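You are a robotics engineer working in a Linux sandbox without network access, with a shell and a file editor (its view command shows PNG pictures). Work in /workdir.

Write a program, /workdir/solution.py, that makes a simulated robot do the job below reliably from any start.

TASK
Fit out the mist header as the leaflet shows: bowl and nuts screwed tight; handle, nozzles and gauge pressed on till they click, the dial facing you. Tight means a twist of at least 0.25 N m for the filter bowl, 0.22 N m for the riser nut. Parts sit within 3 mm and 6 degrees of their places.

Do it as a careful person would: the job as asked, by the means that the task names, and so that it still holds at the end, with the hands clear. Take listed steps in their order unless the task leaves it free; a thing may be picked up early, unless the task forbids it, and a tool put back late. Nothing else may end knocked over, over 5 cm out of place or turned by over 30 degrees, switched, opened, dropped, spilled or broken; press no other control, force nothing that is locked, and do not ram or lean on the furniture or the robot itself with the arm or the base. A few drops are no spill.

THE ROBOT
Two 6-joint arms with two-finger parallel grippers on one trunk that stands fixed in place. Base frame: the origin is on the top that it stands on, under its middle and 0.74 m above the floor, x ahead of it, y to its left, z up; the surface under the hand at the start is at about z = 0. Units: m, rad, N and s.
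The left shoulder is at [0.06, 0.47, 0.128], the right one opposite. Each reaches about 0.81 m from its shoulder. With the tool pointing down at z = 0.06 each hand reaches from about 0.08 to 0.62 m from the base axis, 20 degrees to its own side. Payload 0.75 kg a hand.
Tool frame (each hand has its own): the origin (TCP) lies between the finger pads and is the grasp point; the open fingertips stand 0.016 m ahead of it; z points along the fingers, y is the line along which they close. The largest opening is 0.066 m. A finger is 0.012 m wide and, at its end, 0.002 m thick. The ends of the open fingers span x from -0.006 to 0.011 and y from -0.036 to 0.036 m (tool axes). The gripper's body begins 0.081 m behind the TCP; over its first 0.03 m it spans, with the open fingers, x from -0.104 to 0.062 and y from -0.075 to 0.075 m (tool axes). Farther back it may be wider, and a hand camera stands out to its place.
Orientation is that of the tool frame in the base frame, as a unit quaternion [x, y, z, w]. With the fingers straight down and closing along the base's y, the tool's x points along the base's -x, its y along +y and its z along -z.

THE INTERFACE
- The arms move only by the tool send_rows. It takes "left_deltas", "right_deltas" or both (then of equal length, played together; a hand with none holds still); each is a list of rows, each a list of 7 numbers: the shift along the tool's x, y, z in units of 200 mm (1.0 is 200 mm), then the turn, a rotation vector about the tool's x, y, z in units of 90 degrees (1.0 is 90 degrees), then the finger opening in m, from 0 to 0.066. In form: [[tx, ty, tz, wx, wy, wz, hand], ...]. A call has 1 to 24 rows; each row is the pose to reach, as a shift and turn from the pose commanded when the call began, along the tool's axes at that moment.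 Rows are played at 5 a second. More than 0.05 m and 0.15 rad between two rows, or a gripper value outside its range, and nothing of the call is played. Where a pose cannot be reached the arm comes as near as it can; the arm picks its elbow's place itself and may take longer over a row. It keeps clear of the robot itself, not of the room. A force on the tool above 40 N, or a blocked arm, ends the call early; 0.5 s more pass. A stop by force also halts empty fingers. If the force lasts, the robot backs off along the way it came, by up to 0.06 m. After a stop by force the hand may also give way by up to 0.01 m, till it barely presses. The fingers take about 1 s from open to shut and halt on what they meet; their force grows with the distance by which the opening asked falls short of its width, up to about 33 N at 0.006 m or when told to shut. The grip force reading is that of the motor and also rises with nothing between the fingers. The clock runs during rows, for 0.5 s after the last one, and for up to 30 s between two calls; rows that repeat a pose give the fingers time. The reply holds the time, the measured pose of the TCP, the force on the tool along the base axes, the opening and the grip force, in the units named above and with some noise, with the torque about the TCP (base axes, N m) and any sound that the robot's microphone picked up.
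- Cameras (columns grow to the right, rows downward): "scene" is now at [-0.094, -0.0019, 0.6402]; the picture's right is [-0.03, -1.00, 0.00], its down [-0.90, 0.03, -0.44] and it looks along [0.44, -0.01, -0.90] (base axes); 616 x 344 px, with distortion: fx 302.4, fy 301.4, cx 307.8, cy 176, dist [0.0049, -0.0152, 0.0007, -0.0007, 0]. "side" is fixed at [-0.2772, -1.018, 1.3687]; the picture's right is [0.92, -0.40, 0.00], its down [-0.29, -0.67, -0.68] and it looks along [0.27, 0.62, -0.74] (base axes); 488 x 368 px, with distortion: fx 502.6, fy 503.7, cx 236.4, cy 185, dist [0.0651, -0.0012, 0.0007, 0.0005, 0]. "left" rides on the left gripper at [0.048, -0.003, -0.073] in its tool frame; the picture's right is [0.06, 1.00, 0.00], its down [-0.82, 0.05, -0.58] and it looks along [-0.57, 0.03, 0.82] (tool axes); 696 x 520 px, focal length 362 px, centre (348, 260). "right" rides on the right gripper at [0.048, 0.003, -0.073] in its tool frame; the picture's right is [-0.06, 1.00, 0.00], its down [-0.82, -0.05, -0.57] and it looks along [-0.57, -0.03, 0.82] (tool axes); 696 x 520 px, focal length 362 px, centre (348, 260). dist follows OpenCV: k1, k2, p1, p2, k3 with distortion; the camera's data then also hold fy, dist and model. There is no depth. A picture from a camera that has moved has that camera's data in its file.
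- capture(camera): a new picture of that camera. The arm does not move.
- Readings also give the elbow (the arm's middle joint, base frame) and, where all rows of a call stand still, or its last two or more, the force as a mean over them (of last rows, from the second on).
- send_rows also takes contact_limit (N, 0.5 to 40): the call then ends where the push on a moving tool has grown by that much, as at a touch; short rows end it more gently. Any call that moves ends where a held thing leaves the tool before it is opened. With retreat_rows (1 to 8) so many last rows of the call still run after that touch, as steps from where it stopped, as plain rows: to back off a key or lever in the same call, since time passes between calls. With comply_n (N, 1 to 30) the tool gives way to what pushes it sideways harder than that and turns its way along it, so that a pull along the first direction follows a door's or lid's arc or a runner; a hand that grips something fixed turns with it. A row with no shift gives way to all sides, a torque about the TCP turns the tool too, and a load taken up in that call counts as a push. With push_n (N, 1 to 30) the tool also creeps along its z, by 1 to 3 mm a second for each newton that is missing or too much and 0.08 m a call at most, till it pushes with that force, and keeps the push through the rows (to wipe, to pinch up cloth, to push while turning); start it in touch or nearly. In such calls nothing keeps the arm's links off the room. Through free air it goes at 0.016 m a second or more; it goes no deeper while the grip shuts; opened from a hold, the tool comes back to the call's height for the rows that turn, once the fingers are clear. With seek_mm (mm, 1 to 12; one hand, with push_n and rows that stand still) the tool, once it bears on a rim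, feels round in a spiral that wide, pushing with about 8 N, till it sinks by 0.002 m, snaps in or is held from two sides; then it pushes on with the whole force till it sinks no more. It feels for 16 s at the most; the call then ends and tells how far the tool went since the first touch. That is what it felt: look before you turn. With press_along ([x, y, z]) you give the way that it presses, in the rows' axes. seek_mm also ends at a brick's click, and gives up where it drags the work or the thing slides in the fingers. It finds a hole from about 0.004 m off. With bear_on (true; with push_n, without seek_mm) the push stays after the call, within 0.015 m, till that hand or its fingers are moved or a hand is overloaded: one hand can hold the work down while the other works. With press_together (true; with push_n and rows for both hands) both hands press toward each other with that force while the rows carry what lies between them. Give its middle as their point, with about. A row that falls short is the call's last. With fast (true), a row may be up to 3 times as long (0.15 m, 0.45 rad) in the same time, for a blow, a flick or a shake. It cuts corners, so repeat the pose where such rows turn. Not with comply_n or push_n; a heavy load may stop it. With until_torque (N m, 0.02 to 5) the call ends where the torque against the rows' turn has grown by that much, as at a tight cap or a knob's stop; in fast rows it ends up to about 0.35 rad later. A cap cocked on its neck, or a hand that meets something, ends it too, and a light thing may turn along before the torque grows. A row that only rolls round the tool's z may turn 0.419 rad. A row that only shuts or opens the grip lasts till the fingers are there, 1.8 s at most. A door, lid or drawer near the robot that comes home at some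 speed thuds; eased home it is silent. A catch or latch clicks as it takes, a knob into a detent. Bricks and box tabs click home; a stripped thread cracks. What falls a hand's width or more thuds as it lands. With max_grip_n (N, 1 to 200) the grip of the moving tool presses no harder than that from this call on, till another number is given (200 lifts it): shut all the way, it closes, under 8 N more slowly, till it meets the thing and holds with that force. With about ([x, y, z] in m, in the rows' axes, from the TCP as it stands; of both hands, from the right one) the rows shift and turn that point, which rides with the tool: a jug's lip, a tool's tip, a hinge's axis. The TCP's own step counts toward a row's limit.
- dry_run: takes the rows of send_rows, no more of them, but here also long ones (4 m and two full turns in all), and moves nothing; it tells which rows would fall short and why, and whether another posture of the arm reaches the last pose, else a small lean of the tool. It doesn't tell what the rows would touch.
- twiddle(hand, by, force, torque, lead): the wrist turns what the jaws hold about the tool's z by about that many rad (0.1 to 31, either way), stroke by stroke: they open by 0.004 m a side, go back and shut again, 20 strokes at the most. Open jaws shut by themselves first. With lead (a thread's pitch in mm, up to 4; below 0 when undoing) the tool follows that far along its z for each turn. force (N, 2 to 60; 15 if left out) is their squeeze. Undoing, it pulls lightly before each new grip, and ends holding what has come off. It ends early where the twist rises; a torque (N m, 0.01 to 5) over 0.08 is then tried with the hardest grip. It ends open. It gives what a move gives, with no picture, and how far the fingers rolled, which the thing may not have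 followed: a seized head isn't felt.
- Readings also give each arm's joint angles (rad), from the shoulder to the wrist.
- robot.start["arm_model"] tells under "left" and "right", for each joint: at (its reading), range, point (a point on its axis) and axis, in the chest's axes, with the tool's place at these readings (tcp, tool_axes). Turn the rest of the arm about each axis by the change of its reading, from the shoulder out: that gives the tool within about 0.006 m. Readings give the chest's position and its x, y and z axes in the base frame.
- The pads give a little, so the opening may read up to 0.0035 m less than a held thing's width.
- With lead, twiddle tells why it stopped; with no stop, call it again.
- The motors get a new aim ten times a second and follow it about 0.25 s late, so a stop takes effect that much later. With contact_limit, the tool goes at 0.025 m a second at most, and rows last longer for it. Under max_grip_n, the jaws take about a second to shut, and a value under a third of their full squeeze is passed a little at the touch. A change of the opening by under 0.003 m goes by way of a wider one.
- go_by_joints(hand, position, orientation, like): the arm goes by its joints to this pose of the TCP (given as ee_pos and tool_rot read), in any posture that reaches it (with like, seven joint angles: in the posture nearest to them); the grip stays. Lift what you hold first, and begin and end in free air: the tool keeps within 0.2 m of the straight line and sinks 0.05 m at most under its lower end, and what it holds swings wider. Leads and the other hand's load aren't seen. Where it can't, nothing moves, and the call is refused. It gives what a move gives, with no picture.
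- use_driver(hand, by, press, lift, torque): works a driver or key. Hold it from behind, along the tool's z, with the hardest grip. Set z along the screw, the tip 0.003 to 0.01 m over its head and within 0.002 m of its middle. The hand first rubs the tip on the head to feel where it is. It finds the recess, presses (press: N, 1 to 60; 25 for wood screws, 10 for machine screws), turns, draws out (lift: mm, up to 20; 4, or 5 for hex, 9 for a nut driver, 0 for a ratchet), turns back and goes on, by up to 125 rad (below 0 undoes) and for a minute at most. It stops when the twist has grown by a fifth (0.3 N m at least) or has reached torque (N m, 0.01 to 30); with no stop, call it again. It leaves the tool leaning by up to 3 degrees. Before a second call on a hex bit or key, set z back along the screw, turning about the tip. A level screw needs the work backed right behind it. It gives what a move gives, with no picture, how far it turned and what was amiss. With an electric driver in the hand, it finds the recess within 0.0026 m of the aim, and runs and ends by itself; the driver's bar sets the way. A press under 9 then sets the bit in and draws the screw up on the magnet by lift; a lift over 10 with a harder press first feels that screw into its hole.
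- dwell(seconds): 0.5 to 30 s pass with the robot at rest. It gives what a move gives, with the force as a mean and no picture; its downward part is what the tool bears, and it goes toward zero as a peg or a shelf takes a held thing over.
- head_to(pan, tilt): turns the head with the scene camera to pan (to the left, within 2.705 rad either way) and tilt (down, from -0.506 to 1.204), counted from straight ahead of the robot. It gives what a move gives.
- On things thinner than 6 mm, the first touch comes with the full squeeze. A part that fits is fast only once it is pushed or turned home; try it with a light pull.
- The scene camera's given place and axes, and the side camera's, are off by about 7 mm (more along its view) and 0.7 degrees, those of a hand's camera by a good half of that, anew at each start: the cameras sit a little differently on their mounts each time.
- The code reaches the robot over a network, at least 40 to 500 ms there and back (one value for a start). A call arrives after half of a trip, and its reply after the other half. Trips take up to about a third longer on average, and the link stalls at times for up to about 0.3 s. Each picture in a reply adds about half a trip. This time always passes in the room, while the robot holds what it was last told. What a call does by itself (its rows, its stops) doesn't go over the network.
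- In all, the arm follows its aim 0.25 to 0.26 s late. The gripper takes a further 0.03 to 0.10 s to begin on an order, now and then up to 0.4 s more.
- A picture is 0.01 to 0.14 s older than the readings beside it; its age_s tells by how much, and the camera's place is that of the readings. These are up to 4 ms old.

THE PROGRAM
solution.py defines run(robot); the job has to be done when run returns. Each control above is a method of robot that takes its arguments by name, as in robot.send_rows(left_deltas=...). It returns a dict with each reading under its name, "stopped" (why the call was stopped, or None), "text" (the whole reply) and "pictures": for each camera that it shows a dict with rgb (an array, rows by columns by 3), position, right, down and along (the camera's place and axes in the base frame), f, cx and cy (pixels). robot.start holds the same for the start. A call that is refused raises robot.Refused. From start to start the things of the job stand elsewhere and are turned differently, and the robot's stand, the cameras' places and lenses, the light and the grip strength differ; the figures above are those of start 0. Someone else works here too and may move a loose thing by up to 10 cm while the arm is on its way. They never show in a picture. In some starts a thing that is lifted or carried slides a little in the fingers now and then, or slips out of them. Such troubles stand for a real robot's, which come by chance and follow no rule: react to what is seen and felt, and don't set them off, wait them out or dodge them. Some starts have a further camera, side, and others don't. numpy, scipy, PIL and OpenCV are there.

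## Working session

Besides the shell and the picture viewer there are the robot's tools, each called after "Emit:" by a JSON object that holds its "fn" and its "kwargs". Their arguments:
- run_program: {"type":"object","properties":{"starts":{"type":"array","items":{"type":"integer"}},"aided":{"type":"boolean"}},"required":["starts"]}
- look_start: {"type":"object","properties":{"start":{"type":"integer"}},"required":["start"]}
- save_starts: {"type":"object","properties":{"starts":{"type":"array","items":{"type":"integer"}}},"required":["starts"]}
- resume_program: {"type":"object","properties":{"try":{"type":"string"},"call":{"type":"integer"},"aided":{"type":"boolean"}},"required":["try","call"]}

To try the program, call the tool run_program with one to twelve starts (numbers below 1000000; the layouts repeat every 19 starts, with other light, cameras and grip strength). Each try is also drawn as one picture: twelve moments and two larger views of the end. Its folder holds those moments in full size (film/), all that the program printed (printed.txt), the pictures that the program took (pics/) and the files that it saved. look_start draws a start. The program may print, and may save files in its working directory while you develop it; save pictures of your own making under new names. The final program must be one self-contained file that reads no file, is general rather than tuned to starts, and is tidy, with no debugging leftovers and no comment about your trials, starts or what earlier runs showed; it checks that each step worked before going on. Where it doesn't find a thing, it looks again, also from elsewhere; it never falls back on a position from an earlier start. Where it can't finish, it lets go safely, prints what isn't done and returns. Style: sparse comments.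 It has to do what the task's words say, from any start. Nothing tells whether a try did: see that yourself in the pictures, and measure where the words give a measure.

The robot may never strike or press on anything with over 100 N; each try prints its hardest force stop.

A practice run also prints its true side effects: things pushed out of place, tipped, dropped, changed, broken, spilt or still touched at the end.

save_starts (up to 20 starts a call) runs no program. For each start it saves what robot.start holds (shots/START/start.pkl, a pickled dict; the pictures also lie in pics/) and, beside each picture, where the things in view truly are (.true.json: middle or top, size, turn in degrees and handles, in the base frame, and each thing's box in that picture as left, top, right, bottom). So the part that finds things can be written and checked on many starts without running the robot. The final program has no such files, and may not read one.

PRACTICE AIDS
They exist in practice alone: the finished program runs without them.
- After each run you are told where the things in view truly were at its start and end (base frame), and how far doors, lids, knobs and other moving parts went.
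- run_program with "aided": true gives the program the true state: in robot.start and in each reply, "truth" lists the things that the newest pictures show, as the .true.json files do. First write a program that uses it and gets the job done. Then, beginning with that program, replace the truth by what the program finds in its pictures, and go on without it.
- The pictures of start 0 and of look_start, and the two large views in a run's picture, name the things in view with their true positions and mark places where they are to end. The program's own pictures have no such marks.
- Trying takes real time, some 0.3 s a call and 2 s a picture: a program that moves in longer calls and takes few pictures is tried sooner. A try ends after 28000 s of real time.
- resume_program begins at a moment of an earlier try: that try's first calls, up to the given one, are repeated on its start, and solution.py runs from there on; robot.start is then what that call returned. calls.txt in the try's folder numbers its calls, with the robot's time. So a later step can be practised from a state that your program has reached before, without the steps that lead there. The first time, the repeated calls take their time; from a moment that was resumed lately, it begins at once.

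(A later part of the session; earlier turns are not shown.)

Emit:
{"fn": "run_program", "kwargs": {"starts": [2,6,17,21,25], "aided": true}}

```text
start 2: the program ran to its end; ended at 289 s after 157 calls; force stops 1, the hardest at 46 N; side effects: none; picture: runs/013_start2/film.png
truly, at the start (base frame, m): filter seal middle [0.211, 0.289, 0.021], turned -101.0 degrees; filter screen middle [0.332, 0.108, 0.039], turned -164.0 degrees; riser middle [0.284, -0.149, 0.056], turned -91.0 degrees; riser middle [0.283, -0.194, 0.056], turned -91.0 degrees; riser middle [0.283, -0.239, 0.056], turned -91.0 degrees; valve handle middle [0.307, 0.317, 0.01], turned 109.0 degrees; filter bowl middle [0.172, 0.173, 0.043], turned -28.0 degrees; pressure gauge middle [0.18, -0.088, 0.04], turned 16.0 degrees; riser nut middle [0.555, -0.24, 0.01], turned -138.0 degrees; mist nozzle middle [0.345, -0.449, 0.016], turned -25.0 degrees; riser nut middle [0.16, -0.34, 0.01], turned 70.0 degrees; mist nozzle middle [0.174, -0.254, 0.016], turned -45.0 degrees; riser nut middle [0.399, -0.393, 0.01], turned -30.0 degrees; mist nozzle middle [0.464, -0.246, 0.016], turned -46.0 degrees; leaflet middle [0.604, 0.085, 0.133], turned -101.0 degrees; fittings block middle [0.283, -0.159, 0.011], turned -91.0 degrees
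truly, at the end (base frame, m): filter seal middle [0.39, 0.105, 0.066], turned 15.0 degrees; filter screen middle [0.39, 0.105, 0.103], turned -165.0 degrees; riser middle [0.284, -0.149, 0.056], turned -91.0 degrees; riser middle [0.283, -0.194, 0.056], turned -91.0 degrees; riser middle [0.283, -0.239, 0.056], turned -91.0 degrees; valve handle middle [0.307, 0.317, 0.01], turned 109.0 degrees; filter bowl middle [0.39, 0.105, 0.111], turned 22.0 degrees; pressure gauge middle [0.18, -0.088, 0.04], turned 16.0 degrees; riser nut middle [0.555, -0.24, 0.01], turned -138.0 degrees; mist nozzle middle [0.345, -0.449, 0.016], turned -25.0 degrees; riser nut middle [0.16, -0.34, 0.01], turned 70.0 degrees; mist nozzle middle [0.174, -0.254, 0.016], turned -45.0 degrees; riser nut middle [0.399, -0.393, 0.01], turned -30.0 degrees; mist nozzle middle [0.464, -0.246, 0.016], turned -46.0 degrees; leaflet middle [0.604, 0.085, 0.133], turned -101.0 degrees; seal rest middle [0.21, 0.289, 0.009], turned -101.0 degrees
.r,name)(**k)
           ~~~~~~~~~~~~~~~~~^^^^^
           ~~~~~~~~~~~~^^
Refused: row 1 steps farther than a row can; nothing moved

start 6: the program ran to its end; ended at 322 s after 162 calls; force stops 0; side effects: none; picture: runs/013_start6/film.png
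truly, at the start (base frame, m): filter seal middle [0.092, 0.282, 0.021], turned -63.0 degrees; filter screen middle [0.097, 0.196, 0.039], turned 126.0 degrees; riser middle [0.175, -0.118, 0.056], turned -102.0 degrees; riser middle [0.166, -0.162, 0.056], turned -102.0 degrees; riser middle [0.156, -0.206, 0.056], turned -102.0 degrees; valve handle middle [0.401, 0.251, 0.01], turned 131.0 degrees; filter bowl middle [0.181, 0.093, 0.043], turned 55.0 degrees; pressure gauge middle [0.028, 0.185, 0.04], turned -121.0 degrees; riser nut middle [0.161, -0.3, 0.01], turned 145.0 degrees; mist nozzle middle [0.383, -0.123, 0.016], turned 29.0 degrees; riser nut middle [-0.005, -0.322, 0.01], turned 17.0 degrees; mist nozzle middle [0.263, -0.242, 0.016], turned 67.0 degrees; riser nut middle [0.095, 0.042, 0.01], turned 166.0 degrees; mist nozzle middle [0.419, -0.161, 0.016], turned -88.0 degrees; fittings block middle [0.173, -0.128, 0.011], turned -102.0 degrees; leaflet middle [0.554, 0.115, 0.133], turned -93.0 degrees
truly, at the end (base frame, m): filter seal middle [0.092, 0.282, 0.021], turned -63.0 degrees; filter screen middle [0.097, 0.196, 0.039], turned 126.0 degrees; riser middle [0.175, -0.119, 0.056], turned -102.0 degrees; riser middle [0.165, -0.163, 0.056], turned -102.0 degrees; riser middle [0.291, 0.0, 0.113], turned -179.0 degrees; valve handle middle [0.401, 0.251, 0.01], turned 131.0 degrees; filter bowl middle [0.181, 0.093, 0.043], turned 55.0 degrees; pressure gauge middle [0.028, 0.185, 0.04], turned -121.0 degrees; riser nut middle [0.29, 0.0, 0.078], turned 79.0 degrees; mist nozzle middle [0.383, -0.123, 0.016], turned 29.0 degrees; riser nut middle [-0.005, -0.322, 0.01], turned 17.0 degrees; mist nozzle middle [0.263, -0.242, 0.016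], turned 67.0 degrees; riser nut middle [0.095, 0.042, 0.01], turned 166.0 degrees; mist nozzle middle [0.291, 0.0, 0.167], turned -180.0 degrees; seal rest middle [0.092, 0.282, 0.009], turned -63.0 degrees

start 17: the program crashed; ended at 26 s after 23 calls; force stops 0; side effects: none; picture: runs/013_start17/film.png
truly, at the start (base frame, m): filter seal middle [0.033, 0.265, 0.021], turned -75.0 degrees; filter screen middle [0.111, 0.146, 0.039], turned 44.0 degrees; riser middle [0.139, -0.013, 0.056], turned -94.0 degrees; riser middle [0.136, -0.058, 0.056], turned -94.0 degrees; riser middle [0.132, -0.103, 0.056], turned -94.0 degrees; valve handle middle [0.397, 0.363, 0.01], turned -112.0 degrees; filter bowl middle [0.009, 0.126, 0.043], turned 96.0 degrees; pressure gauge middle [0.206, 0.002, 0.04], turned 68.0 degrees; riser nut middle [0.185, -0.223, 0.01], turned -7.0 degrees; mist nozzle middle [0.238, -0.227, 0.016], turned 6.0 degrees; riser nut middle [0.402, -0.273, 0.01], turned -34.0 degrees; mist nozzle middle [0.439, -0.185, 0.016], turned 138.0 degrees; riser nut middle [0.389, 0.081, 0.01], turned -84.0 degrees; mist nozzle middle [0.386, 0.136, 0.016], turned 164.0 degrees; leaflet middle [0.55, 0.172, 0.133], turned -90.0 degrees; fittings block middle [0.138, -0.023, 0.011], turned -94.0 degrees
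truly, at the end (base frame, m): filter seal middle [0.033, 0.265, 0.021], turned -75.0 degrees; filter screen middle [0.111, 0.146, 0.039], turned 44.0 degrees; riser middle [0.139, -0.013, 0.056], turned -94.0 degrees; riser middle [0.136, -0.058, 0.056], turned -94.0 degrees; riser middle [0.132, -0.103, 0.056], turned -94.0 degrees; valve handle middle [0.397, 0.363, 0.01], turned -112.0 degrees; filter bowl middle [0.009, 0.126, 0.043], turned 96.0 degrees; pressure gauge middle [0.206, 0.002, 0.04], turned 68.0 degrees; riser nut middle [0.185, -0.223, 0.01], turned -7.0 degrees; mist nozzle middle [0.238, -0.227, 0.016], turned 6.0 degrees; riser nut middle [0.402, -0.273, 0.01], turned -34.0 degrees; mist nozzle middle [0.439, -0.185, 0.016], turned 138.0 degrees; riser nut middle [0.389, 0.081, 0.01], turned -84.0 degrees; mist nozzle middle [0.386, 0.136, 0.016], turned 164.0 degrees; fittings block middle [0.138, -0.023, 0.011], turned -94.0 degrees; seal rest middle [0.033, 0.265, 0.009], turned -75.0 degrees
Traceback (most recent call last):
  File "/workdir/proto.py", line 148, in run
    import exp1; return exp1.run(robot)
                        ~~~~~~~~^^^^^^^
  File "/workdir/exp1.py", line 11, in run
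    a.line(g,step=.005); e.append(err()/MM)
    ~~~~~~^^^^^^^^^^^^^
  File "/workdir/sol.py", line 807, in line
    return self.play(path, **options)
           ~~~~~~~~~^^^^^^^^^^^^^^^^^
  File "/workdir/sol.py", line 791, in play
    reply = self.send(aims[i:i + 24], **options)
  File "/workdir/sol.py", line 777, in send
    reply = self.read(self.robot.send_rows(**{self.hand + "_deltas": rows}, **options))
                      ~~~~~~~~~~~~~~~~~~~~^^^^^^^^^^^^^^^^^^^^^^^^^^^^^^^^^^^^^^^^^^^^
  File "/workdir/rec.py", line 11, in call
    try: r=getattr(s.r,name)(**k)
           ~~~~~~~~~~~~~~~~~^^^^^
Refused: row 1 steps farther than a row can; nothing moved

start 21: the program ran to its end; ended at 98 s after 43 calls; force stops 0; side effects: none; picture: runs/013_start21/film.png
truly, at the start (base frame, m): filter seal middle [0.211, 0.289, 0.021], turned -101.0 degrees; filter screen middle [0.332, 0.108, 0.039], turned -164.0 degrees; riser middle [0.284, -0.149, 0.056], turned -91.0 degrees; riser middle [0.283, -0.194, 0.056], turned -91.0 degrees; riser middle [0.283, -0.239, 0.056], turned -91.0 degrees; valve handle middle [0.307, 0.317, 0.01], turned 109.0 degrees; filter bowl middle [0.172, 0.173, 0.043], turned -28.0 degrees; pressure gauge middle [0.18, -0.088, 0.04], turned 16.0 degrees; riser nut middle [0.555, -0.24, 0.01], turned -138.0 degrees; mist nozzle middle [0.345, -0.449, 0.016], turned -25.0 degrees; riser nut middle [0.16, -0.34, 0.01], turned 70.0 degrees; mist nozzle middle [0.174, -0.254, 0.016], turned -45.0 degrees; riser nut middle [0.399, -0.393, 0.01], turned -30.0 degrees; mist nozzle middle [0.464, -0.246, 0.016], turned -46.0 degrees; fittings block middle [0.283, -0.159, 0.011], turned -91.0 degrees; seal rest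 middle [0.211, 0.289, 0.009], turned -101.0 degrees
truly, at the end (base frame, m): filter seal middle [0.39, 0.104, 0.067], turned 15.0 degrees; filter screen middle [0.332, 0.108, 0.039], turned -164.0 degrees; riser middle [0.284, -0.149, 0.056], turned -91.0 degrees; riser middle [0.283, -0.194, 0.056], turned -91.0 degrees; riser middle [0.283, -0.239, 0.056], turned -91.0 degrees; valve handle middle [0.307, 0.317, 0.01], turned 109.0 degrees; filter bowl middle [0.164, 0.098, 0.043], turned -23.0 degrees; pressure gauge middle [0.18, -0.088, 0.04], turned 16.0 degrees; riser nut middle [0.555, -0.24, 0.01], turned -138.0 degrees; mist nozzle middle [0.345, -0.449, 0.016], turned -25.0 degrees; riser nut middle [0.16, -0.34, 0.01], turned 70.0 degrees; mist nozzle middle [0.174, -0.254, 0.016], turned -45.0 degrees; riser nut middle [0.399, -0.393, 0.01], turned -30.0 degrees; mist nozzle middle [0.464, -0.246, 0.016], turned -46.0 degrees; seal rest middle [0.21, 0.29, 0.009], turned -101.0 degrees; fittings block middle [0.283, -0.159, 0.011], turned -91.0 degrees
py", line 137, in step
    s.busy=a; s.pick(a,t,hold); s.insert(a,seat)
              ~~~~~~^^^^^^^^^^
  File "/workdir/proto.py", line 86, in pick
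    if not s.refine(t,a.look(),20,36): raise Trouble('not seen')
                                       ^^^^^^^^^^^^^^^^^^^^^^^^^
sol.Trouble: not seen

start 25: the program ran to its end; ended at 303 s after 143 calls; force stops 1, the hardest at 41 N; side effects: ml nut is still touched; ml riser is still touched; picture: runs/013_start25/film.png
truly, at the start (base frame, m): filter seal middle [0.092, 0.282, 0.021], turned -63.0 degrees; filter screen middle [0.097, 0.196, 0.039], turned 126.0 degrees; riser middle [0.175, -0.118, 0.056], turned -102.0 degrees; riser middle [0.166, -0.162, 0.056], turned -102.0 degrees; riser middle [0.156, -0.206, 0.056], turned -102.0 degrees; valve handle middle [0.401, 0.251, 0.01], turned 131.0 degrees; filter bowl middle [0.181, 0.093, 0.043], turned 55.0 degrees; pressure gauge middle [0.028, 0.185, 0.04], turned -121.0 degrees; riser nut middle [0.161, -0.3, 0.01], turned 145.0 degrees; mist nozzle middle [0.383, -0.123, 0.016], turned 29.0 degrees; riser nut middle [-0.005, -0.322, 0.01], turned 17.0 degrees; mist nozzle middle [0.263, -0.242, 0.016], turned 67.0 degrees; riser nut middle [0.095, 0.042, 0.01], turned 166.0 degrees; mist nozzle middle [0.419, -0.161, 0.016], turned -88.0 degrees; fittings block middle [0.173, -0.128, 0.011], turned -102.0 degrees; leaflet middle [0.554, 0.115, 0.133], turned -93.0 degrees
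truly, at the end (base frame, m): filter seal middle [0.092, 0.282, 0.021], turned -63.0 degrees; filter screen middle [0.097, 0.196, 0.039], turned 126.0 degrees; riser middle [0.175, -0.119, 0.056], turned -102.0 degrees; riser middle [0.166, -0.163, 0.056], turned -102.0 degrees; riser middle [0.29, -0.07, 0.113], turned 179.0 degrees; valve handle middle [0.401, 0.251, 0.01], turned 131.0 degrees; filter bowl middle [0.181, 0.093, 0.043], turned 55.0 degrees; pressure gauge middle [0.028, 0.185, 0.04], turned -121.0 degrees; riser nut middle [0.29, -0.07, 0.078], turned 77.0 degrees; mist nozzle middle [0.383, -0.123, 0.016], turned 29.0 degrees; riser nut middle [-0.005, -0.322, 0.01], turned 17.0 degrees; mist nozzle middle [0.263, -0.242, 0.016], turned 67.0 degrees; riser nut middle [0.095, 0.042, 0.01], turned 166.0 degrees; mist nozzle middle [0.419, -0.161, 0.016], turned -88.0 degrees; fittings block middle [0.173, -0.129, 0.011], turned -102.0 degrees; leaflet middle [0.554, 0.115, 0.133], turned -93.0 degrees
.r,name)(**k)
           ~~~~~~~~~~~~~~~~~^^^^^
           ~~~~~~~~~~~~^^
Refused: row 1 steps farther than a row can; nothing moved
```

```bash
cd /workdir; tail -3 runs/013_start17/log.txt | cut -c1-300; echo; sed -n '/=== bowl/,$p' runs/013_start2/log.txt | grep -v -e '^  ' -e travel -e find_self | cut -c1-200 | tail -62
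```

```text
[21 24] [ 0.5  0.2 -0.1] [ 0.2 -0.4 -0.1] [ 0.2 -0.4 -0.1] [ 0.2 -0.3 -0.2] [ 0.2 -0.3 -0.2] [0.3 0.  4.2] [-0.5 -0.2  0.1]
[22 25]   < send_rows {} None ['left hand out of reach, approached as far as the arm can: row 2 (row 2: the arm would meet the other arm; short by 0.011 m and 0.0 rad)', "left joints allow a turn about the tool's z of: [4.189, -1.92]"]
[23 25] REFUSED send_rows row 1 steps farther than a row can; nothing moved

[124 235]    turned 11.2 tq 0.08 lag 7.3 [ 0.3 -0.2  6.7] [ 3.  -3.7  5.1] 48.8
[125 236]   < send_rows {} None ["left joints allow a turn about the tool's z of: [4.538, -1.396]"]
[125 236]    turned 11.6 tq 0.12 lag 8.6 [ 0.2 -0.1  6.8] [ 5.  -6.9  1.9] 48.8
[126 238]   < send_rows {} None ["left joints allow a turn about the tool's z of: [4.189, -1.92]"]
[126 238]    turned 12.0 tq 0.12 lag 11.3 [0.7 0.4 6.7] [ 5.3 -5.5  1. ] 48.8
[127 240]   < send_rows {} None ["left joints allow a turn about the tool's z of: [3.665, -2.269]"]
[127 240]    turned 12.4 tq 0.10 lag 9.5 [0.5 0.3 6.6] [ 3.7 -2.3  1.2] 48.8
[128 241]   < send_rows {} None ["left joints allow a turn about the tool's z of: [3.316, -2.618]"]
[128 241]    turned 12.8 tq 0.09 lag 11.1 [0.5 0.2 6.2] [ 5.5 -6.6 -0.1] 48.8
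[129 243]   < send_rows {} None ["left joints allow a turn about the tool's z of: [2.967, -2.967]"]
[129 243]    turned 13.2 tq 0.12 lag 8.1 [ 1.2 -0.1  5.9] [ 6.9 -8.1  0.5] 48.8
[130 244]   < send_rows {} None ["left joints allow a turn about the tool's z of: [2.443, -3.491]"]
[130 244]    turned 13.6 tq 0.10 lag 16.2 [ 1.4 -0.3  5.7] [ 6.5 -7.4  1.4] 48.8
[131 246]   < send_rows {} None ["left joints allow a turn about the tool's z of: [2.094, -3.84]"]
[131 246]    turned 14.0 tq 0.12 lag 15.7 [ 1.6 -0.5  5.4] [ 5.3 -6.8  0.1] 48.8
[132 248]   < send_rows {} None ["left joints allow a turn about the tool's z of: [1.745, -4.189]"]
[132 248]    turned 14.4 tq 0.07 lag 9.1 [ 1.3 -0.7  5.3] [ 2.2 -1.7 -0.1] 48.8
[133 249]   < send_rows {} None ["left joints allow a turn about the tool's z of: [1.222, -4.712]"]
[133 249]    turned 14.8 tq 0.11 lag 10.1 [ 1.6 -0.8  4.9] [-3.9  3.3  0.5] 48.8
[134 251]   < send_rows {} None ["left joints allow a turn about the tool's z of: [0.873, -5.061]"]
[134 251]    turned 15.2 tq 0.09 lag 10.7 [ 1.5 -1.   4.8] [-4.6  4.9 -0.1] 48.8
[135 252]   < send_rows {} None ["left joints allow a turn about the tool's z of: [0.524, -5.411]"]
[135 252]    turned 15.6 tq 0.10 lag 10.2 [ 1.4 -1.3  4.7] [-4.4  2.5  0.2] 48.4
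[136 252] TRUTH {'name': 'filter bowl', 'centre': [0.39, 0.105, 0.113], 'yaw': -125.0, 'tilt': 0, 'foot_top_z': [0.071, 0.156]} believed [389.  111.5  68.    0.    0.   44.3]
[137 254]   < send_rows {} None ['left_mean force: [-2.01, 1.52, 1.26]', 'right_mean force: [-0.06, -0.18, -0.14]', "left joints allow a turn about the tool's z of: [0.524, -5.411]"]
[138 260]   < send_rows {} None ["left joints allow a turn about the tool's z of: [3.665, -2.443]"]
[139 264]   < send_rows {} None ["left joints allow a turn about the tool's z of: [5.76, -0.349]"]
[140 266]   < send_rows {'max_grip_n': 200} None ['left_mean force: [4.4, -5.58, 0.15]', 'right_mean force: [0.09, -0.01, -0.02]', "left joints allow a turn about the tool's z of: [5.76, -0.349]"]
[140 266] regrip gap 48.0 23.2 roll -2.705 [-0.1 -0.5 -0.3] tq -0.06
[141 267]   < send_rows {} None ["left joints allow a turn about the tool's z of: [5.236, -0.698]"]
[141 267]    turned 16.0 tq 0.13 lag 8.9 [-0.3 -0.4  4.9] [-5.1  6.8 -0.4] 48.0
[142 269]   < send_rows {} None ["left joints allow a turn about the tool's z of: [4.887, -1.047]"]
[142 269]    turned 16.4 tq 0.12 lag 12.3 [-0.2 -0.1  5. ] [ 1.9 -2.2  2.6] 48.0
[143 270]   < send_rows {} None ["left joints allow a turn about the tool's z of: [4.538, -1.396]"]
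[143 270]    turned 16.8 tq 0.10 lag 11.6 [-0.3 -0.1  4.9] [ 2.5 -3.1 -0.2] 48.0
[144 272]   < send_rows {} None ["left joints allow a turn about the tool's z of: [4.189, -1.92]"]
[144 272]    turned 17.2 tq 0.12 lag 8.3 [-0.1  0.4  5. ] [ 4.9 -4.7  0.3] 48.0
[145 273]   < send_rows {} None ["left joints allow a turn about the tool's z of: [3.665, -2.269]"]
[145 273]    turned 17.6 tq 0.08 lag 11.4 [-0.2  0.7  4.7] [ 0.4 -0.5  0.8] 48.0
[146 275]   < send_rows {} None ["left joints allow a turn about the tool's z of: [3.316, -2.618]"]
[146 275]    turned 18.0 tq 0.11 lag 10.0 [0.6 0.4 4.4] [ 4.  -3.7  1.7] 48.0
[147 276]   < send_rows {} None ["left joints allow a turn about the tool's z of: [2.967, -2.967]"]
[147 276]    turned 18.4 tq 0.13 lag 6.9 [1.  0.1 4.2] [ 7.  -5.2  0.9] 48.0
[148 278]   < send_rows {} None ["left joints allow a turn about the tool's z of: [2.443, -3.491]"]
[148 278]    turned 18.8 tq 0.12 lag 6.0 [ 1.3 -0.3  3.9] [ 6.2 -7.2  0. ] 48.0
[149 280]   < send_rows {} None ["left joints allow a turn about the tool's z of: [2.094, -3.84]"]
[149 280]    turned 19.2 tq 0.13 lag 12.6 [ 1.5 -0.6  4. ] [ 7.5 -9.3  0.6] 48.0
[150 281]   < send_rows {} None ["left joints allow a turn about the tool's z of: [1.745, -4.189]"]
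[150 281]    turned 19.6 tq 0.15 lag 10.1 [3.6 4.2 3.9] [-0.3  0.1 -0.1] 47.6
[151 283]   < send_rows {} None ["left joints allow a turn about the tool's z of: [1.222, -4.712]"]
[151 283]    turned 20.0 tq 0.16 lag 9.2 [13.   7.   3.8] [1.1 4.  0.1] 43.6
[152 285]   < send_rows {} None ["left joints allow a turn about the tool's z of: [0.873, -5.061]"]
[152 285]    turned 20.4 tq 0.63 lag 19.8 [25.4  1.6  3.9] [ 18.3 -12.5  -0.4] 37.6
[153 286]   < send_rows {} stopped in row 3 (left hand): the force on the tool passed its limit at 46 N (the readings are from after the stop); the commanded pose is now the measured one ["left joints
[153 286]    turned 20.8 tq -0.06 lag 0.0 [35.1 -1.7  5.4] [ 6.2 -5.2  0.2] 29.2
[154 286] TRUTH {'name': 'filter bowl', 'centre': [0.39, 0.105, 0.111], 'yaw': 22.0, 'tilt': 0, 'foot_top_z': [0.069, 0.154]} believed [389.  111.5  68.    0.    0.   44.3]
[155 288]   < send_rows {} None ['left_mean force: [2.46, -2.47, 0.59]', 'right_mean force: [-0.1, -0.02, -0.2]', "left joints allow a turn about the tool's z of: [0.873, -5.236]", 'stops so far: 1, t
[156 289]   < go_by_joints {'hand': 'left'} None ['stops so far: 1, the hardest at 46 N']
[157 289] REFUSED send_rows row 1 steps farther than a row can; nothing moved
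[157 289] Traceback (most recent call last):
Refused: row 1 steps farther than a row can; nothing moved
```

```bash
cd /workdir && sed -n '/=== nut/,$p' runs/013_start6/log.txt | grep -v -e '^  ' -e travel -e find_self | cut -c1-180 | awk '!/turned/ || /tq -?0.[2-9]|tq -?[1-9]/ || NR%3==0'
```

```text
[38 88] ========= nut
[38 88] plan nut 3.5488701397204867 ('right', array([ -0.5,  -1.9,  19.5, 142.8, 109.6,   0. ]))
[39 101]   < send_rows {} None ["right joints allow a turn about the tool's z of: [2.618, -3.316]"]
[40 101] refine nut 0.56 69 [  0.6 -14.2  -0.6] [ 0. -0.  0.] z -0.6284175118380654
[41 104]   < send_rows {} None ["right joints allow a turn about the tool's z of: [2.793, -3.316]"]
[42 105]   < send_rows {} None ["right joints allow a turn about the tool's z of: [2.793, -3.316]"]
[43 105] refine nut 0.54 128 [-1.1  1.3 -1.2] [-0. -0. -0.] z -1.8081502632006252
[44 107]   < send_rows {} None ["right joints allow a turn about the tool's z of: [2.793, -3.316]"]
[44 107] at grasp miss [ 0.2  0.3  0.2  0.  -4.8  0.3] force [0.9 0.6 2.8]
[45 108]   < send_rows {} None ['left_mean force: [-0.19, 0.2, -0.34]', 'right_mean force: [1.2, 0.98, 2.86]', "right joints allow a turn about the tool's z of: [2.793, -3.316]"]
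[45 108] shut gap 33.9 25.3 miss [ 0.5  0.7  1.   5.  -4.7  1.4]
[46 110]   < send_rows {} None ["right joints allow a turn about the tool's z of: [2.793, -3.316]"]
[47 110] in hand 0.63 135 foot [-0.9 -0.1 -0.4] [-0.4  0.3 -0. ] gap 33.9
[47 110] TRUTH {'name': 'riser nut', 'centre': [0.162, -0.301, 0.04], 'yaw': 144.0, 'tilt': 0, 'foot_top_z': [0.031, 0.05]} believed [ 162.1 -314.3   27.9    0.2    0.4  144.6]
[48 116]   < send_rows {} None ["right joints allow a turn about the tool's z of: [1.92, -4.014]"]
[49 116] in hand 0.56 122 foot [-0.   0.  -0.3] [-0.  -2.8  0. ] gap 33.9
[49 116]   off seat [  1.   -2.6 109.1] [ 0.2 -2.7  0.2]
[49 116] TRUTH {'name': 'riser nut', 'centre': [0.29, -0.003, 0.187], 'yaw': 105.0, 'tilt': 0, 'foot_top_z': [0.177, 0.197]} believed [293.3 -18.6 176.6  -2.4  -2.1 105.2]
[50 118]   < send_rows {} None ["right joints allow a turn about the tool's z of: [1.92, -4.014]"]
[50 118] down to 97.5 is [-0.7  0.1 96.9] [-0.2  0.1  0.2] force [-5.5 -9.2 -3.9] gap 33.9
[51 118] in hand 0.62 134 foot [ 0.5 -0.  -0.5] [-0.1  0.8 -0. ] gap 33.9
[51 118]   off seat [-1.1 -0.  97. ] [-0.1  1.   0.1]
[51 118] TRUTH {'name': 'riser nut', 'centre': [0.289, 0.0, 0.174], 'yaw': 105.0, 'tilt': 3, 'foot_top_z': [0.164, 0.185]} believed [291.2 -16.  164.5   0.8   0.8 105.2]
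[52 120]   < send_rows {} None ["right joints allow a turn about the tool's z of: [1.92, -4.014]"]
[52 120] down to 87.49999999999999 is [ 1.5 -0.3 87.2] [-0.2  0.2 -0.2] force [ 6.2 10.6  3.4] gap 33.9
[53 122]   < send_rows {} None ["right joints allow a turn about the tool's z of: [1.92, -4.014]"]
[53 122] down to 75.5 is [ 1.2  0.5 75.2] [ 0.1  0.2 -0.2] force [ 5.9 11.   2.3] gap 33.9
[54 123]   < send_rows {} None ["right joints allow a turn about the tool's z of: [1.92, -4.014]"]
[54 123] down to 63.5 is [ 1.   0.6 69. ] [ 0.7 -0.2 -0. ] force [5.2 9.3 5.4] gap 33.9
[55 125]   < send_rows {} None ["right joints allow a turn about the tool's z of: [1.92, -4.014]"]
[55 125] down to 51.5 is [ 1.2  2.8 68.9] [ 2.1 -0.8 -0. ] force [ 0.9  2.7 17.8] gap 33.9
[56 127]   < send_rows {} None ["right joints allow a turn about the tool's z of: [1.92, -4.014]"]
[56 127] down to 39.50000000000001 is [-0.1  0.3 38.5] [-0.   0.2  0. ] force [ 0.  -1.2  1.4] gap 33.9
[57 128]   < send_rows {} None ["right joints allow a turn about the tool's z of: [1.92, -4.014]"]
[57 128] down to 27.500000000000007 is [ 0.7  0.8 30. ] [ 0.1 -0.  -0. ] force [2.2 4.  2.2] gap 33.9
[58 130]   < send_rows {} None ["right joints allow a turn about the tool's z of: [1.92, -4.014]"]
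[58 130] down to 15.500000000000007 is [ 0.3  0.5 15.3] [ 0.  -0.1 -0. ] force [0.3 0.2 2.5] gap 33.9
[59 131]   < send_rows {} None ["right joints allow a turn about the tool's z of: [1.92, -4.014]"]
[59 131] down to 5.0 is [-0.7  1.3  8.5] [ 0.2 -0.1  0.1] force [ 1.3  3.5 11.3] gap 33.9
[60 131] in hand 0.76 130 foot [ 0.2 -0.  -0.2] [-0.  -0.9 -0. ] gap 33.9
[60 131]   off seat [-0.2 -0.   8.9] [ 0.2 -0.9 -0. ]
[60 131] TRUTH {'name': 'riser nut', 'centre': [0.29, 0.0, 0.086], 'yaw': 105.0, 'tilt': 0, 'foot_top_z': [0.076, 0.096]} believed [292.1 -16.   76.4  -0.7  -0.9 105. ]
[61 134]   < send_rows {} None ['left_mean force: [-0.12, 0.17, 0.42]', 'right_mean force: [1.0, 1.89, 4.74]', "right joints allow a turn about the tool's z of: [1.92, -4.014]"]
[62 139]   < send_rows {} None ["right joints allow a turn about the tool's z of: [5.061, -1.047]"]
[63 141]   < send_rows {} None ["right joints allow a turn about the tool's z of: [5.585, -0.349]"]
[64 143]   < send_rows {'max_grip_n': 200} None ['left_mean force: [-0.11, -0.01, -0.11]', 'right_mean force: [3.56, 7.9, 0.29]', "right joints allow a turn about the tool's z of: 
[64 143] regrip gap 34.3 25.1 roll -2.669 [ 0.1  0.3 -0.1] tq -0.04
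[65 144]   < send_rows {} None ["right joints allow a turn about the tool's z of: [5.236, -0.698]"]
[66 146]   < send_rows {} None ["right joints allow a turn about the tool's z of: [4.887, -1.222]"]
[66 146]    turned 0.8 tq 0.08 lag 9.0 [0.  0.5 8.5] [-3.4 -7.7  0.1] 34.3
[67 147]   < send_rows {} None ["right joints allow a turn about the tool's z of: [4.363, -1.571]"]
[68 149]   < send_rows {} None ["right joints allow a turn about the tool's z of: [4.014, -1.92]"]
[69 150]   < send_rows {} None ["right joints allow a turn about the tool's z of: [3.665, -2.269]"]
[69 150]    turned 2.0 tq 0.07 lag 9.3 [0.2 0.8 7.8] [-4.  -7.6 -0.6] 34.3
[70 152]   < send_rows {} None ["right joints allow a turn about the tool's z of: [3.316, -2.793]"]
[71 153]   < send_rows {} None ["right joints allow a turn about the tool's z of: [2.793, -3.142]"]
[72 155]   < send_rows {} None ["right joints allow a turn about the tool's z of: [2.443, -3.491]"]
[72 155]    turned 3.2 tq 0.10 lag 12.1 [ 0.6 -0.1  7.5] [5.  8.8 0. ] 34.3
[73 157]   < send_rows {} None ["right joints allow a turn about the tool's z of: [2.094, -3.84]"]
[74 158]   < send_rows {} None ["right joints allow a turn about the tool's z of: [1.745, -4.363]"]
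[75 160]   < send_rows {} None ["right joints allow a turn about the tool's z of: [1.222, -4.712]"]
[75 160]    turned 4.4 tq 0.11 lag 7.5 [ 0.6 -0.3  6.7] [5.8 8.4 0.9] 33.9
[76 161]   < send_rows {} None ["right joints allow a turn about the tool's z of: [0.873, -5.061]"]
[77 163]   < send_rows {} None ["right joints allow a turn about the tool's z of: [0.524, -5.411]"]
[78 163] TRUTH {'name': 'riser nut', 'centre': [0.29, 0.0, 0.084], 'yaw': 171.0, 'tilt': 0, 'foot_top_z': [0.074, 0.093]} believed [292.4 -16.   67.5   0.    0.  105. ]
[79 164]   < send_rows {} None ['left_mean force: [0.06, 0.01, 0.02]', 'right_mean force: [5.2, 8.12, 0.39]', "right joints allow a turn about the tool's z of: [0.524, -5.411]"]
[80 170]   < send_rows {} None ["right joints allow a turn about the tool's z of: [3.491, -2.443]"]
[81 174]   < send_rows {} None ["right joints allow a turn about the tool's z of: [5.585, -0.349]"]
[82 175]   < send_rows {'max_grip_n': 200} None ['left_mean force: [0.17, 0.21, 0.17]', 'right_mean force: [3.8, 8.67, 0.28]', "right joints allow a turn about the tool's z of: [5.
[82 175] regrip gap 33.9 25.1 roll -2.662 [-0.1  0.3  0.2] tq -0.08
[83 177]   < send_rows {} None ["right joints allow a turn about the tool's z of: [5.236, -0.698]"]
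[83 177]    turned 5.6 tq 0.07 lag 7.7 [-0.2  0.5  7.5] [-3.  -7.2  2. ] 33.9
[84 178]   < send_rows {} None ["right joints allow a turn about the tool's z of: [4.887, -1.222]"]
[85 180]   < send_rows {} None ["right joints allow a turn about the tool's z of: [4.363, -1.571]"]
[86 182]   < send_rows {} None ["right joints allow a turn about the tool's z of: [4.014, -1.92]"]
[86 182]    turned 6.8 tq 0.08 lag 9.1 [0.1 0.9 6.8] [-3.6 -7.8  0.8] 33.9
[87 183]   < send_rows {} None ["right joints allow a turn about the tool's z of: [3.665, -2.269]"]
[88 185]   < send_rows {} None ["right joints allow a turn about the tool's z of: [3.316, -2.793]"]
[89 186]   < send_rows {} None ["right joints allow a turn about the tool's z of: [2.793, -3.142]"]
[89 186]    turned 8.0 tq 0.11 lag 10.7 [0.6 0.9 6.3] [3.  4.3 2.1] 33.9
[90 188]   < send_rows {} None ["right joints allow a turn about the tool's z of: [2.443, -3.491]"]
[91 189]   < send_rows {} None ["right joints allow a turn about the tool's z of: [2.094, -3.84]"]
[92 191]   < send_rows {} None ["right joints allow a turn about the tool's z of: [1.745, -4.363]"]
[92 191]    turned 9.2 tq 0.08 lag 14.6 [ 1.  -0.4  5.6] [5.8 8.6 0. ] 33.9
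[93 192]   < send_rows {} None ["right joints allow a turn about the tool's z of: [1.222, -4.712]"]
[94 194]   < send_rows {} None ["right joints allow a turn about the tool's z of: [0.873, -5.061]"]
[95 196]   < send_rows {} None ["right joints allow a turn about the tool's z of: [0.524, -5.411]"]
[95 196]    turned 10.4 tq 0.09 lag 7.6 [0.4 0.3 5.3] [5.  8.4 2.1] 33.9
[96 196] TRUTH {'name': 'riser nut', 'centre': [0.29, 0.0, 0.082], 'yaw': -128.0, 'tilt': 0, 'foot_top_z': [0.072, 0.091]} believed [292.4 -16.   67.5   0.    0.  105. ]
[97 197]   < send_rows {} None ['left_mean force: [0.18, -0.05, 0.04]', 'right_mean force: [3.08, 4.91, -0.17]', "right joints allow a turn about the tool's z of: [0.524, -5.411]"]
[98 203]   < send_rows {} None ["right joints allow a turn about the tool's z of: [3.491, -2.443]"]
[99 207]   < send_rows {} None ["right joints allow a turn about the tool's z of: [5.585, -0.349]"]
[100 208]   < send_rows {'max_grip_n': 200} None ['left_mean force: [-0.06, 0.28, 0.08]', 'right_mean force: [2.92, 7.58, 0.17]', "right joints allow a turn about the tool's z of: 
[100 208] regrip gap 34.3 25.2 roll -2.665 [-0.1 -0.2  0.5] tq 0.0
[101 210]   < send_rows {} None ["right joints allow a turn about the tool's z of: [5.236, -0.698]"]
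[102 211]   < send_rows {} None ["right joints allow a turn about the tool's z of: [4.887, -1.222]"]
[103 212]   < send_rows {} None ["right joints allow a turn about the tool's z of: [4.363, -1.571]"]
[103 212]    turned 11.6 tq 0.07 lag 8.5 [-0.4  1.   5.9] [-6.1 -8.5 -0.5] 33.9
[104 214]   < send_rows {} None ["right joints allow a turn about the tool's z of: [4.014, -1.92]"]
[105 216]   < send_rows {} None ["right joints allow a turn about the tool's z of: [3.665, -2.269]"]
[106 217]   < send_rows {} None ["right joints allow a turn about the tool's z of: [3.316, -2.793]"]
[106 217]    turned 12.8 tq 0.10 lag 8.1 [0.3 1.1 5.4] [-3.3 -5.1 -0.2] 33.9
[107 219]   < send_rows {} None ["right joints allow a turn about the tool's z of: [2.793, -3.142]"]
[108 220]   < send_rows {} None ["right joints allow a turn about the tool's z of: [2.443, -3.491]"]
[109 222]   < send_rows {} None ["right joints allow a turn about the tool's z of: [2.094, -3.84]"]
[109 222]    turned 14.0 tq 0.13 lag 11.8 [1.1 0.1 4.7] [6.2 9.3 1.6] 33.9
[110 224]   < send_rows {} None ["right joints allow a turn about the tool's z of: [1.745, -4.363]"]
[111 225]   < send_rows {} None ["right joints allow a turn about the tool's z of: [1.222, -4.712]"]
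[112 227]   < send_rows {} None ["right joints allow a turn about the tool's z of: [0.873, -5.061]"]
[112 227]    turned 15.2 tq 0.13 lag 8.9 [ 0.4 -0.   4.3] [ 5.5 10.  -0.5] 33.9
[113 228]   < send_rows {} None ["right joints allow a turn about the tool's z of: [0.524, -5.411]"]
[114 228] TRUTH {'name': 'riser nut', 'centre': [0.29, 0.0, 0.08], 'yaw': -67.0, 'tilt': 0, 'foot_top_z': [0.07, 0.089]} believed [292.4 -16.   67.5   0.    0.  105. ]
[115 230]   < send_rows {} None ['left_mean force: [-0.18, 0.06, 0.12]', 'right_mean force: [4.02, 7.04, -0.68]', "right joints allow a turn about the tool's z of: [0.524, -5.411]"
[116 235]   < send_rows {} None ["right joints allow a turn about the tool's z of: [3.491, -2.443]"]
[117 239]   < send_rows {} None ["right joints allow a turn about the tool's z of: [5.585, -0.349]"]
[118 241]   < send_rows {'max_grip_n': 200} None ['left_mean force: [0.03, 0.02, -0.04]', 'right_mean force: [2.67, 6.56, -0.02]', "right joints allow a turn about the tool's z of:
[118 241] regrip gap 34.3 24.8 roll -2.663 [-0.1  0.2  0.5] tq 0.08
[119 242]   < send_rows {} None ["right joints allow a turn about the tool's z of: [5.236, -0.698]"]
[120 244]   < send_rows {} None ["right joints allow a turn about the tool's z of: [4.887, -1.222]"]
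[120 244]    turned 16.4 tq 0.10 lag 9.6 [-0.5  0.6  5.3] [-5.4 -7.   1.4] 34.3
[121 246]   < send_rows {} None ["right joints allow a turn about the tool's z of: [4.363, -1.571]"]
[122 247]   < send_rows {} None ["right joints allow a turn about the tool's z of: [4.014, -1.92]"]
[123 249]   < send_rows {} None ["right joints allow a turn about the tool's z of: [3.665, -2.269]"]
[123 249]    turned 17.6 tq 0.08 lag 8.5 [0.2 1.1 4.8] [-3.4 -6.8  1.3] 34.3
[124 250]   < send_rows {} None ["right joints allow a turn about the tool's z of: [3.316, -2.793]"]
[125 252]   < send_rows {} None ["right joints allow a turn about the tool's z of: [2.793, -3.142]"]
[126 253]   < send_rows {} None ["right joints allow a turn about the tool's z of: [2.443, -3.491]"]
[126 253]    turned 18.8 tq 0.08 lag 11.6 [0.8 0.2 4.2] [6.4 9.2 2.2] 34.3
[127 255]   < send_rows {} None ["right joints allow a turn about the tool's z of: [2.094, -3.84]"]
[127 255]    turned 19.2 tq 0.53 lag 24.7 [ 0.9 -0.4  4.2] [ 5.1  6.6 -0.1] 34.7
[128 256]   < send_rows {} None ["right joints allow a turn about the tool's z of: [1.745, -4.363]"]
[128 256]    turned 19.6 tq 0.45 lag 22.4 [-0.4  0.2  3.7] [4.8 6.8 0.6] 33.9
[129 258]   < send_rows {} None ["right joints allow a turn about the tool's z of: [1.222, -4.712]"]
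[129 258]    turned 20.0 tq 0.30 lag 15.0 [-4.8  4.4  3.5] [ 3.6 12.6  0.8] 33.6
[130 260]   < send_rows {} None ["right joints allow a turn about the tool's z of: [0.873, -5.061]"]
[130 260]    turned 20.4 tq 0.39 lag 14.8 [-6.5 12.6  3.5] [ 9.4 21.3  0.6] 30.4
[131 262]   < send_rows {} None ["right joints allow a turn about the tool's z of: [0.524, -5.411]"]
[131 262]    turned 20.8 tq 0.34 lag 15.4 [-1.8 17.6  4.4] [13.1 31.5 -3.5] 26.9
[132 262] TRUTH {'name': 'riser nut', 'centre': [0.29, 0.0, 0.078], 'yaw': 79.0, 'tilt': 0, 'foot_top_z': [0.069, 0.088]} believed [292.4 -16.   67.5   0.    0.  105. ]
[133 264]   < send_rows {} None ['left_mean force: [-0.07, -0.04, -0.09]', 'right_mean force: [6.25, 16.71, -2.6]', "right joints allow a turn about the tool's z of: [0.524, -5.411
[134 265]   < send_rows {} None ["right joints allow a turn about the tool's z of: [0.524, -5.411]"]
[135 265] TRUTH {'name': 'riser nut', 'centre': [0.29, 0.0, 0.078], 'yaw': 79.0, 'tilt': 0, 'foot_top_z': [0.069, 0.088]} believed [292.4 -16.   67.5   0.    0.  105. ]
[135 265] ========= nozzle
[135 265] plan nozzle 1.3718266430908936 ('right', array([ -2.,   0.,  20., 180.,  -0.,   0.]))
[136 277]   < send_rows {} None ["right joints allow a turn about the tool's z of: [2.618, -3.316]"]
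[137 281]   < send_rows {} None ["right joints allow a turn about the tool's z of: [3.84, -2.094]"]
[138 281] refine nozzle 0.62 41 [  0.3 -14.8   0.2] [-0.1 -0.   0. ] z 0.17280507938879924
[139 284]   < send_rows {} None ["right joints allow a turn about the tool's z of: [3.84, -2.094]"]
[140 285]   < send_rows {} None ["right joints allow a turn about the tool's z of: [3.84, -2.094]"]
[141 285] refine nozzle 0.61 100 [-0.3 -1.  -2.8] [ 0.3  0.1 -0. ] z -2.6628842677478795
[142 287]   < send_rows {} None ["right joints allow a turn about the tool's z of: [3.84, -2.094]"]
[142 287] at grasp miss [-0.6 -0.4 -0.2  2.9 -0.8  1.6] force [0.4 0.2 1.3]
[143 288]   < send_rows {} None ['left_mean force: [0.02, -0.13, 0.03]', 'right_mean force: [0.96, 1.32, 2.51]', "right joints allow a turn about the tool's z of: [3.84, -2.094]"]
[143 288] shut gap 18.2 25.2 miss [ 0.4  0.1  1.8  1.9 -2.3  0.6]
[144 290]   < send_rows {} None ["right joints allow a turn about the tool's z of: [3.84, -2.094]"]
[145 290] in hand 0.7 98 foot [-0.7 -0.6 -3.9] [ 0.1 -3.9  0. ] gap 18.2
[145 290] TRUTH {'name': 'mist nozzle', 'centre': [0.419, -0.161, 0.045], 'yaw': -88.0, 'tilt': 0, 'foot_top_z': [0.029, 0.061]} believed [ 419.  -177.6   28.4    3.     3.2  -88. 
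[146 297]   < send_rows {} None ["right joints allow a turn about the tool's z of: [1.92, -4.014]"]
[147 298]   < send_rows {} None ["right joints allow a turn about the tool's z of: [1.92, -4.014]"]
[148 298] in hand 0.61 85 foot [ 0.2  0.  -0.2] [-0.1  0.1 -0. ] gap 18.2
[148 298]   off seat [-0.1 -0.5 19.1] [-0.6  0.2  0.3]
[148 298] TRUTH {'name': 'mist nozzle', 'centre': [0.291, 0.0, 0.183], 'yaw': -180.0, 'tilt': 4, 'foot_top_z': [0.166, 0.199]} believed [ 292.2  -16.5  168.6   -0.3   -0.9 -179.7]
[149 300]   < send_rows {} None ["right joints allow a turn about the tool's z of: [1.92, -4.014]"]
[149 300] down to 15.50000000000001 is [-0.3  0.2 15. ] [-0.2  0.2  0.2] force [ 6.  10.4  3.2] gap 18.2
[150 300] in hand 0.6 84 foot [ 0. -0. -0.] [0. 0. 0.] gap 18.2
[150 300]   off seat [-0.3  0.4 16.5] [0.1 0.  0.1]
[150 300] TRUTH {'name': 'mist nozzle', 'centre': [0.29, 0.0, 0.18], 'yaw': -180.0, 'tilt': 4, 'foot_top_z': [0.163, 0.197]} believed [ 292.   -15.6  166.    -0.1    0.2 -179.8]
[151 303]   < send_rows {} None ["right joints allow a turn about the tool's z of: [1.92, -4.014]"]
[151 303] down to 5.500000000000009 is [ 0.9  0.1 10. ] [ 0.5 -0.5 -0.2] force [2.9 5.6 1.2] gap 18.2
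[152 304]   < send_rows {} None ["right joints allow a turn about the tool's z of: [1.92, -4.014]"]
[152 304] down to -3.0 is [0.6 0.5 7. ] [ 0.9 -0.5  0.1] force [2.7 3.2 8.7] gap 18.2
[153 304] in hand 0.6 84 foot [-0. -0. -0.] [ 0.1 -0.2  0. ] gap 18.2
[153 304]   off seat [ 1.  -0.1  7.6] [ 0.8 -0.6  0.1]
[153 304] TRUTH {'name': 'mist nozzle', 'centre': [0.292, 0.0, 0.171], 'yaw': -180.0, 'tilt': 3, 'foot_top_z': [0.154, 0.188]} believed [ 293.3  -16.1  157.1    1.     1.2 -179.8]
[154 307]   < send_rows {'push_n': 15} None ['left_mean force: [-0.05, 0.15, 0.12]', 'right_mean force: [2.28, 3.11, 10.14]', "right joints allow a turn about the tool's z of: [1.9
[154 307] pushed [ 0.8 -0.   3.7] [2.  3.3 9.1]
[155 308]   < send_rows {'push_n': 25} None ['left_mean force: [0.32, 0.04, 0.14]', 'right_mean force: [0.9, -0.58, 17.1]', "right joints allow a turn about the tool's z of: [1.92,
[155 308] pushed [0.7 0.3 2.4] [-0.1 -2.3 22.4]
[156 308] in hand 0.61 81 foot [ 0.  -0.  -0.5] [ 0.6 -0.2  0. ] gap 17.8
[156 308]   off seat [0.8 0.1 3.2] [ 2.7 -2.1  0.2]
[156 308] TRUTH {'name': 'mist nozzle', 'centre': [0.291, -0.001, 0.167], 'yaw': -180.0, 'tilt': 3, 'foot_top_z': [0.15, 0.183]} believed [ 293.2  -15.9  152.7    3.3    4.3 -179.7
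[157 311]   < send_rows {} None ['left_mean force: [0.05, 0.04, 0.06]', 'right_mean force: [0.87, -0.11, 6.24]', "right joints allow a turn about the tool's z of: [1.92, -4.014]"]
[158 312]   < send_rows {} None ["right joints allow a turn about the tool's z of: [1.92, -4.014]"]
[159 312] TRUTH {'name': 'mist nozzle', 'centre': [0.291, 0.0, 0.167], 'yaw': -180.0, 'tilt': 2, 'foot_top_z': [0.151, 0.183]} believed [ 292.4  -16.   149.5   -0.    -0.  -180. ]
[161 320]   < send_rows {} None ["right joints allow a turn about the tool's z of: [2.967, -2.967]"]
[162 322]   < send_rows {} None ["right joints allow a turn about the tool's z of: [3.316, -2.618]"]
```

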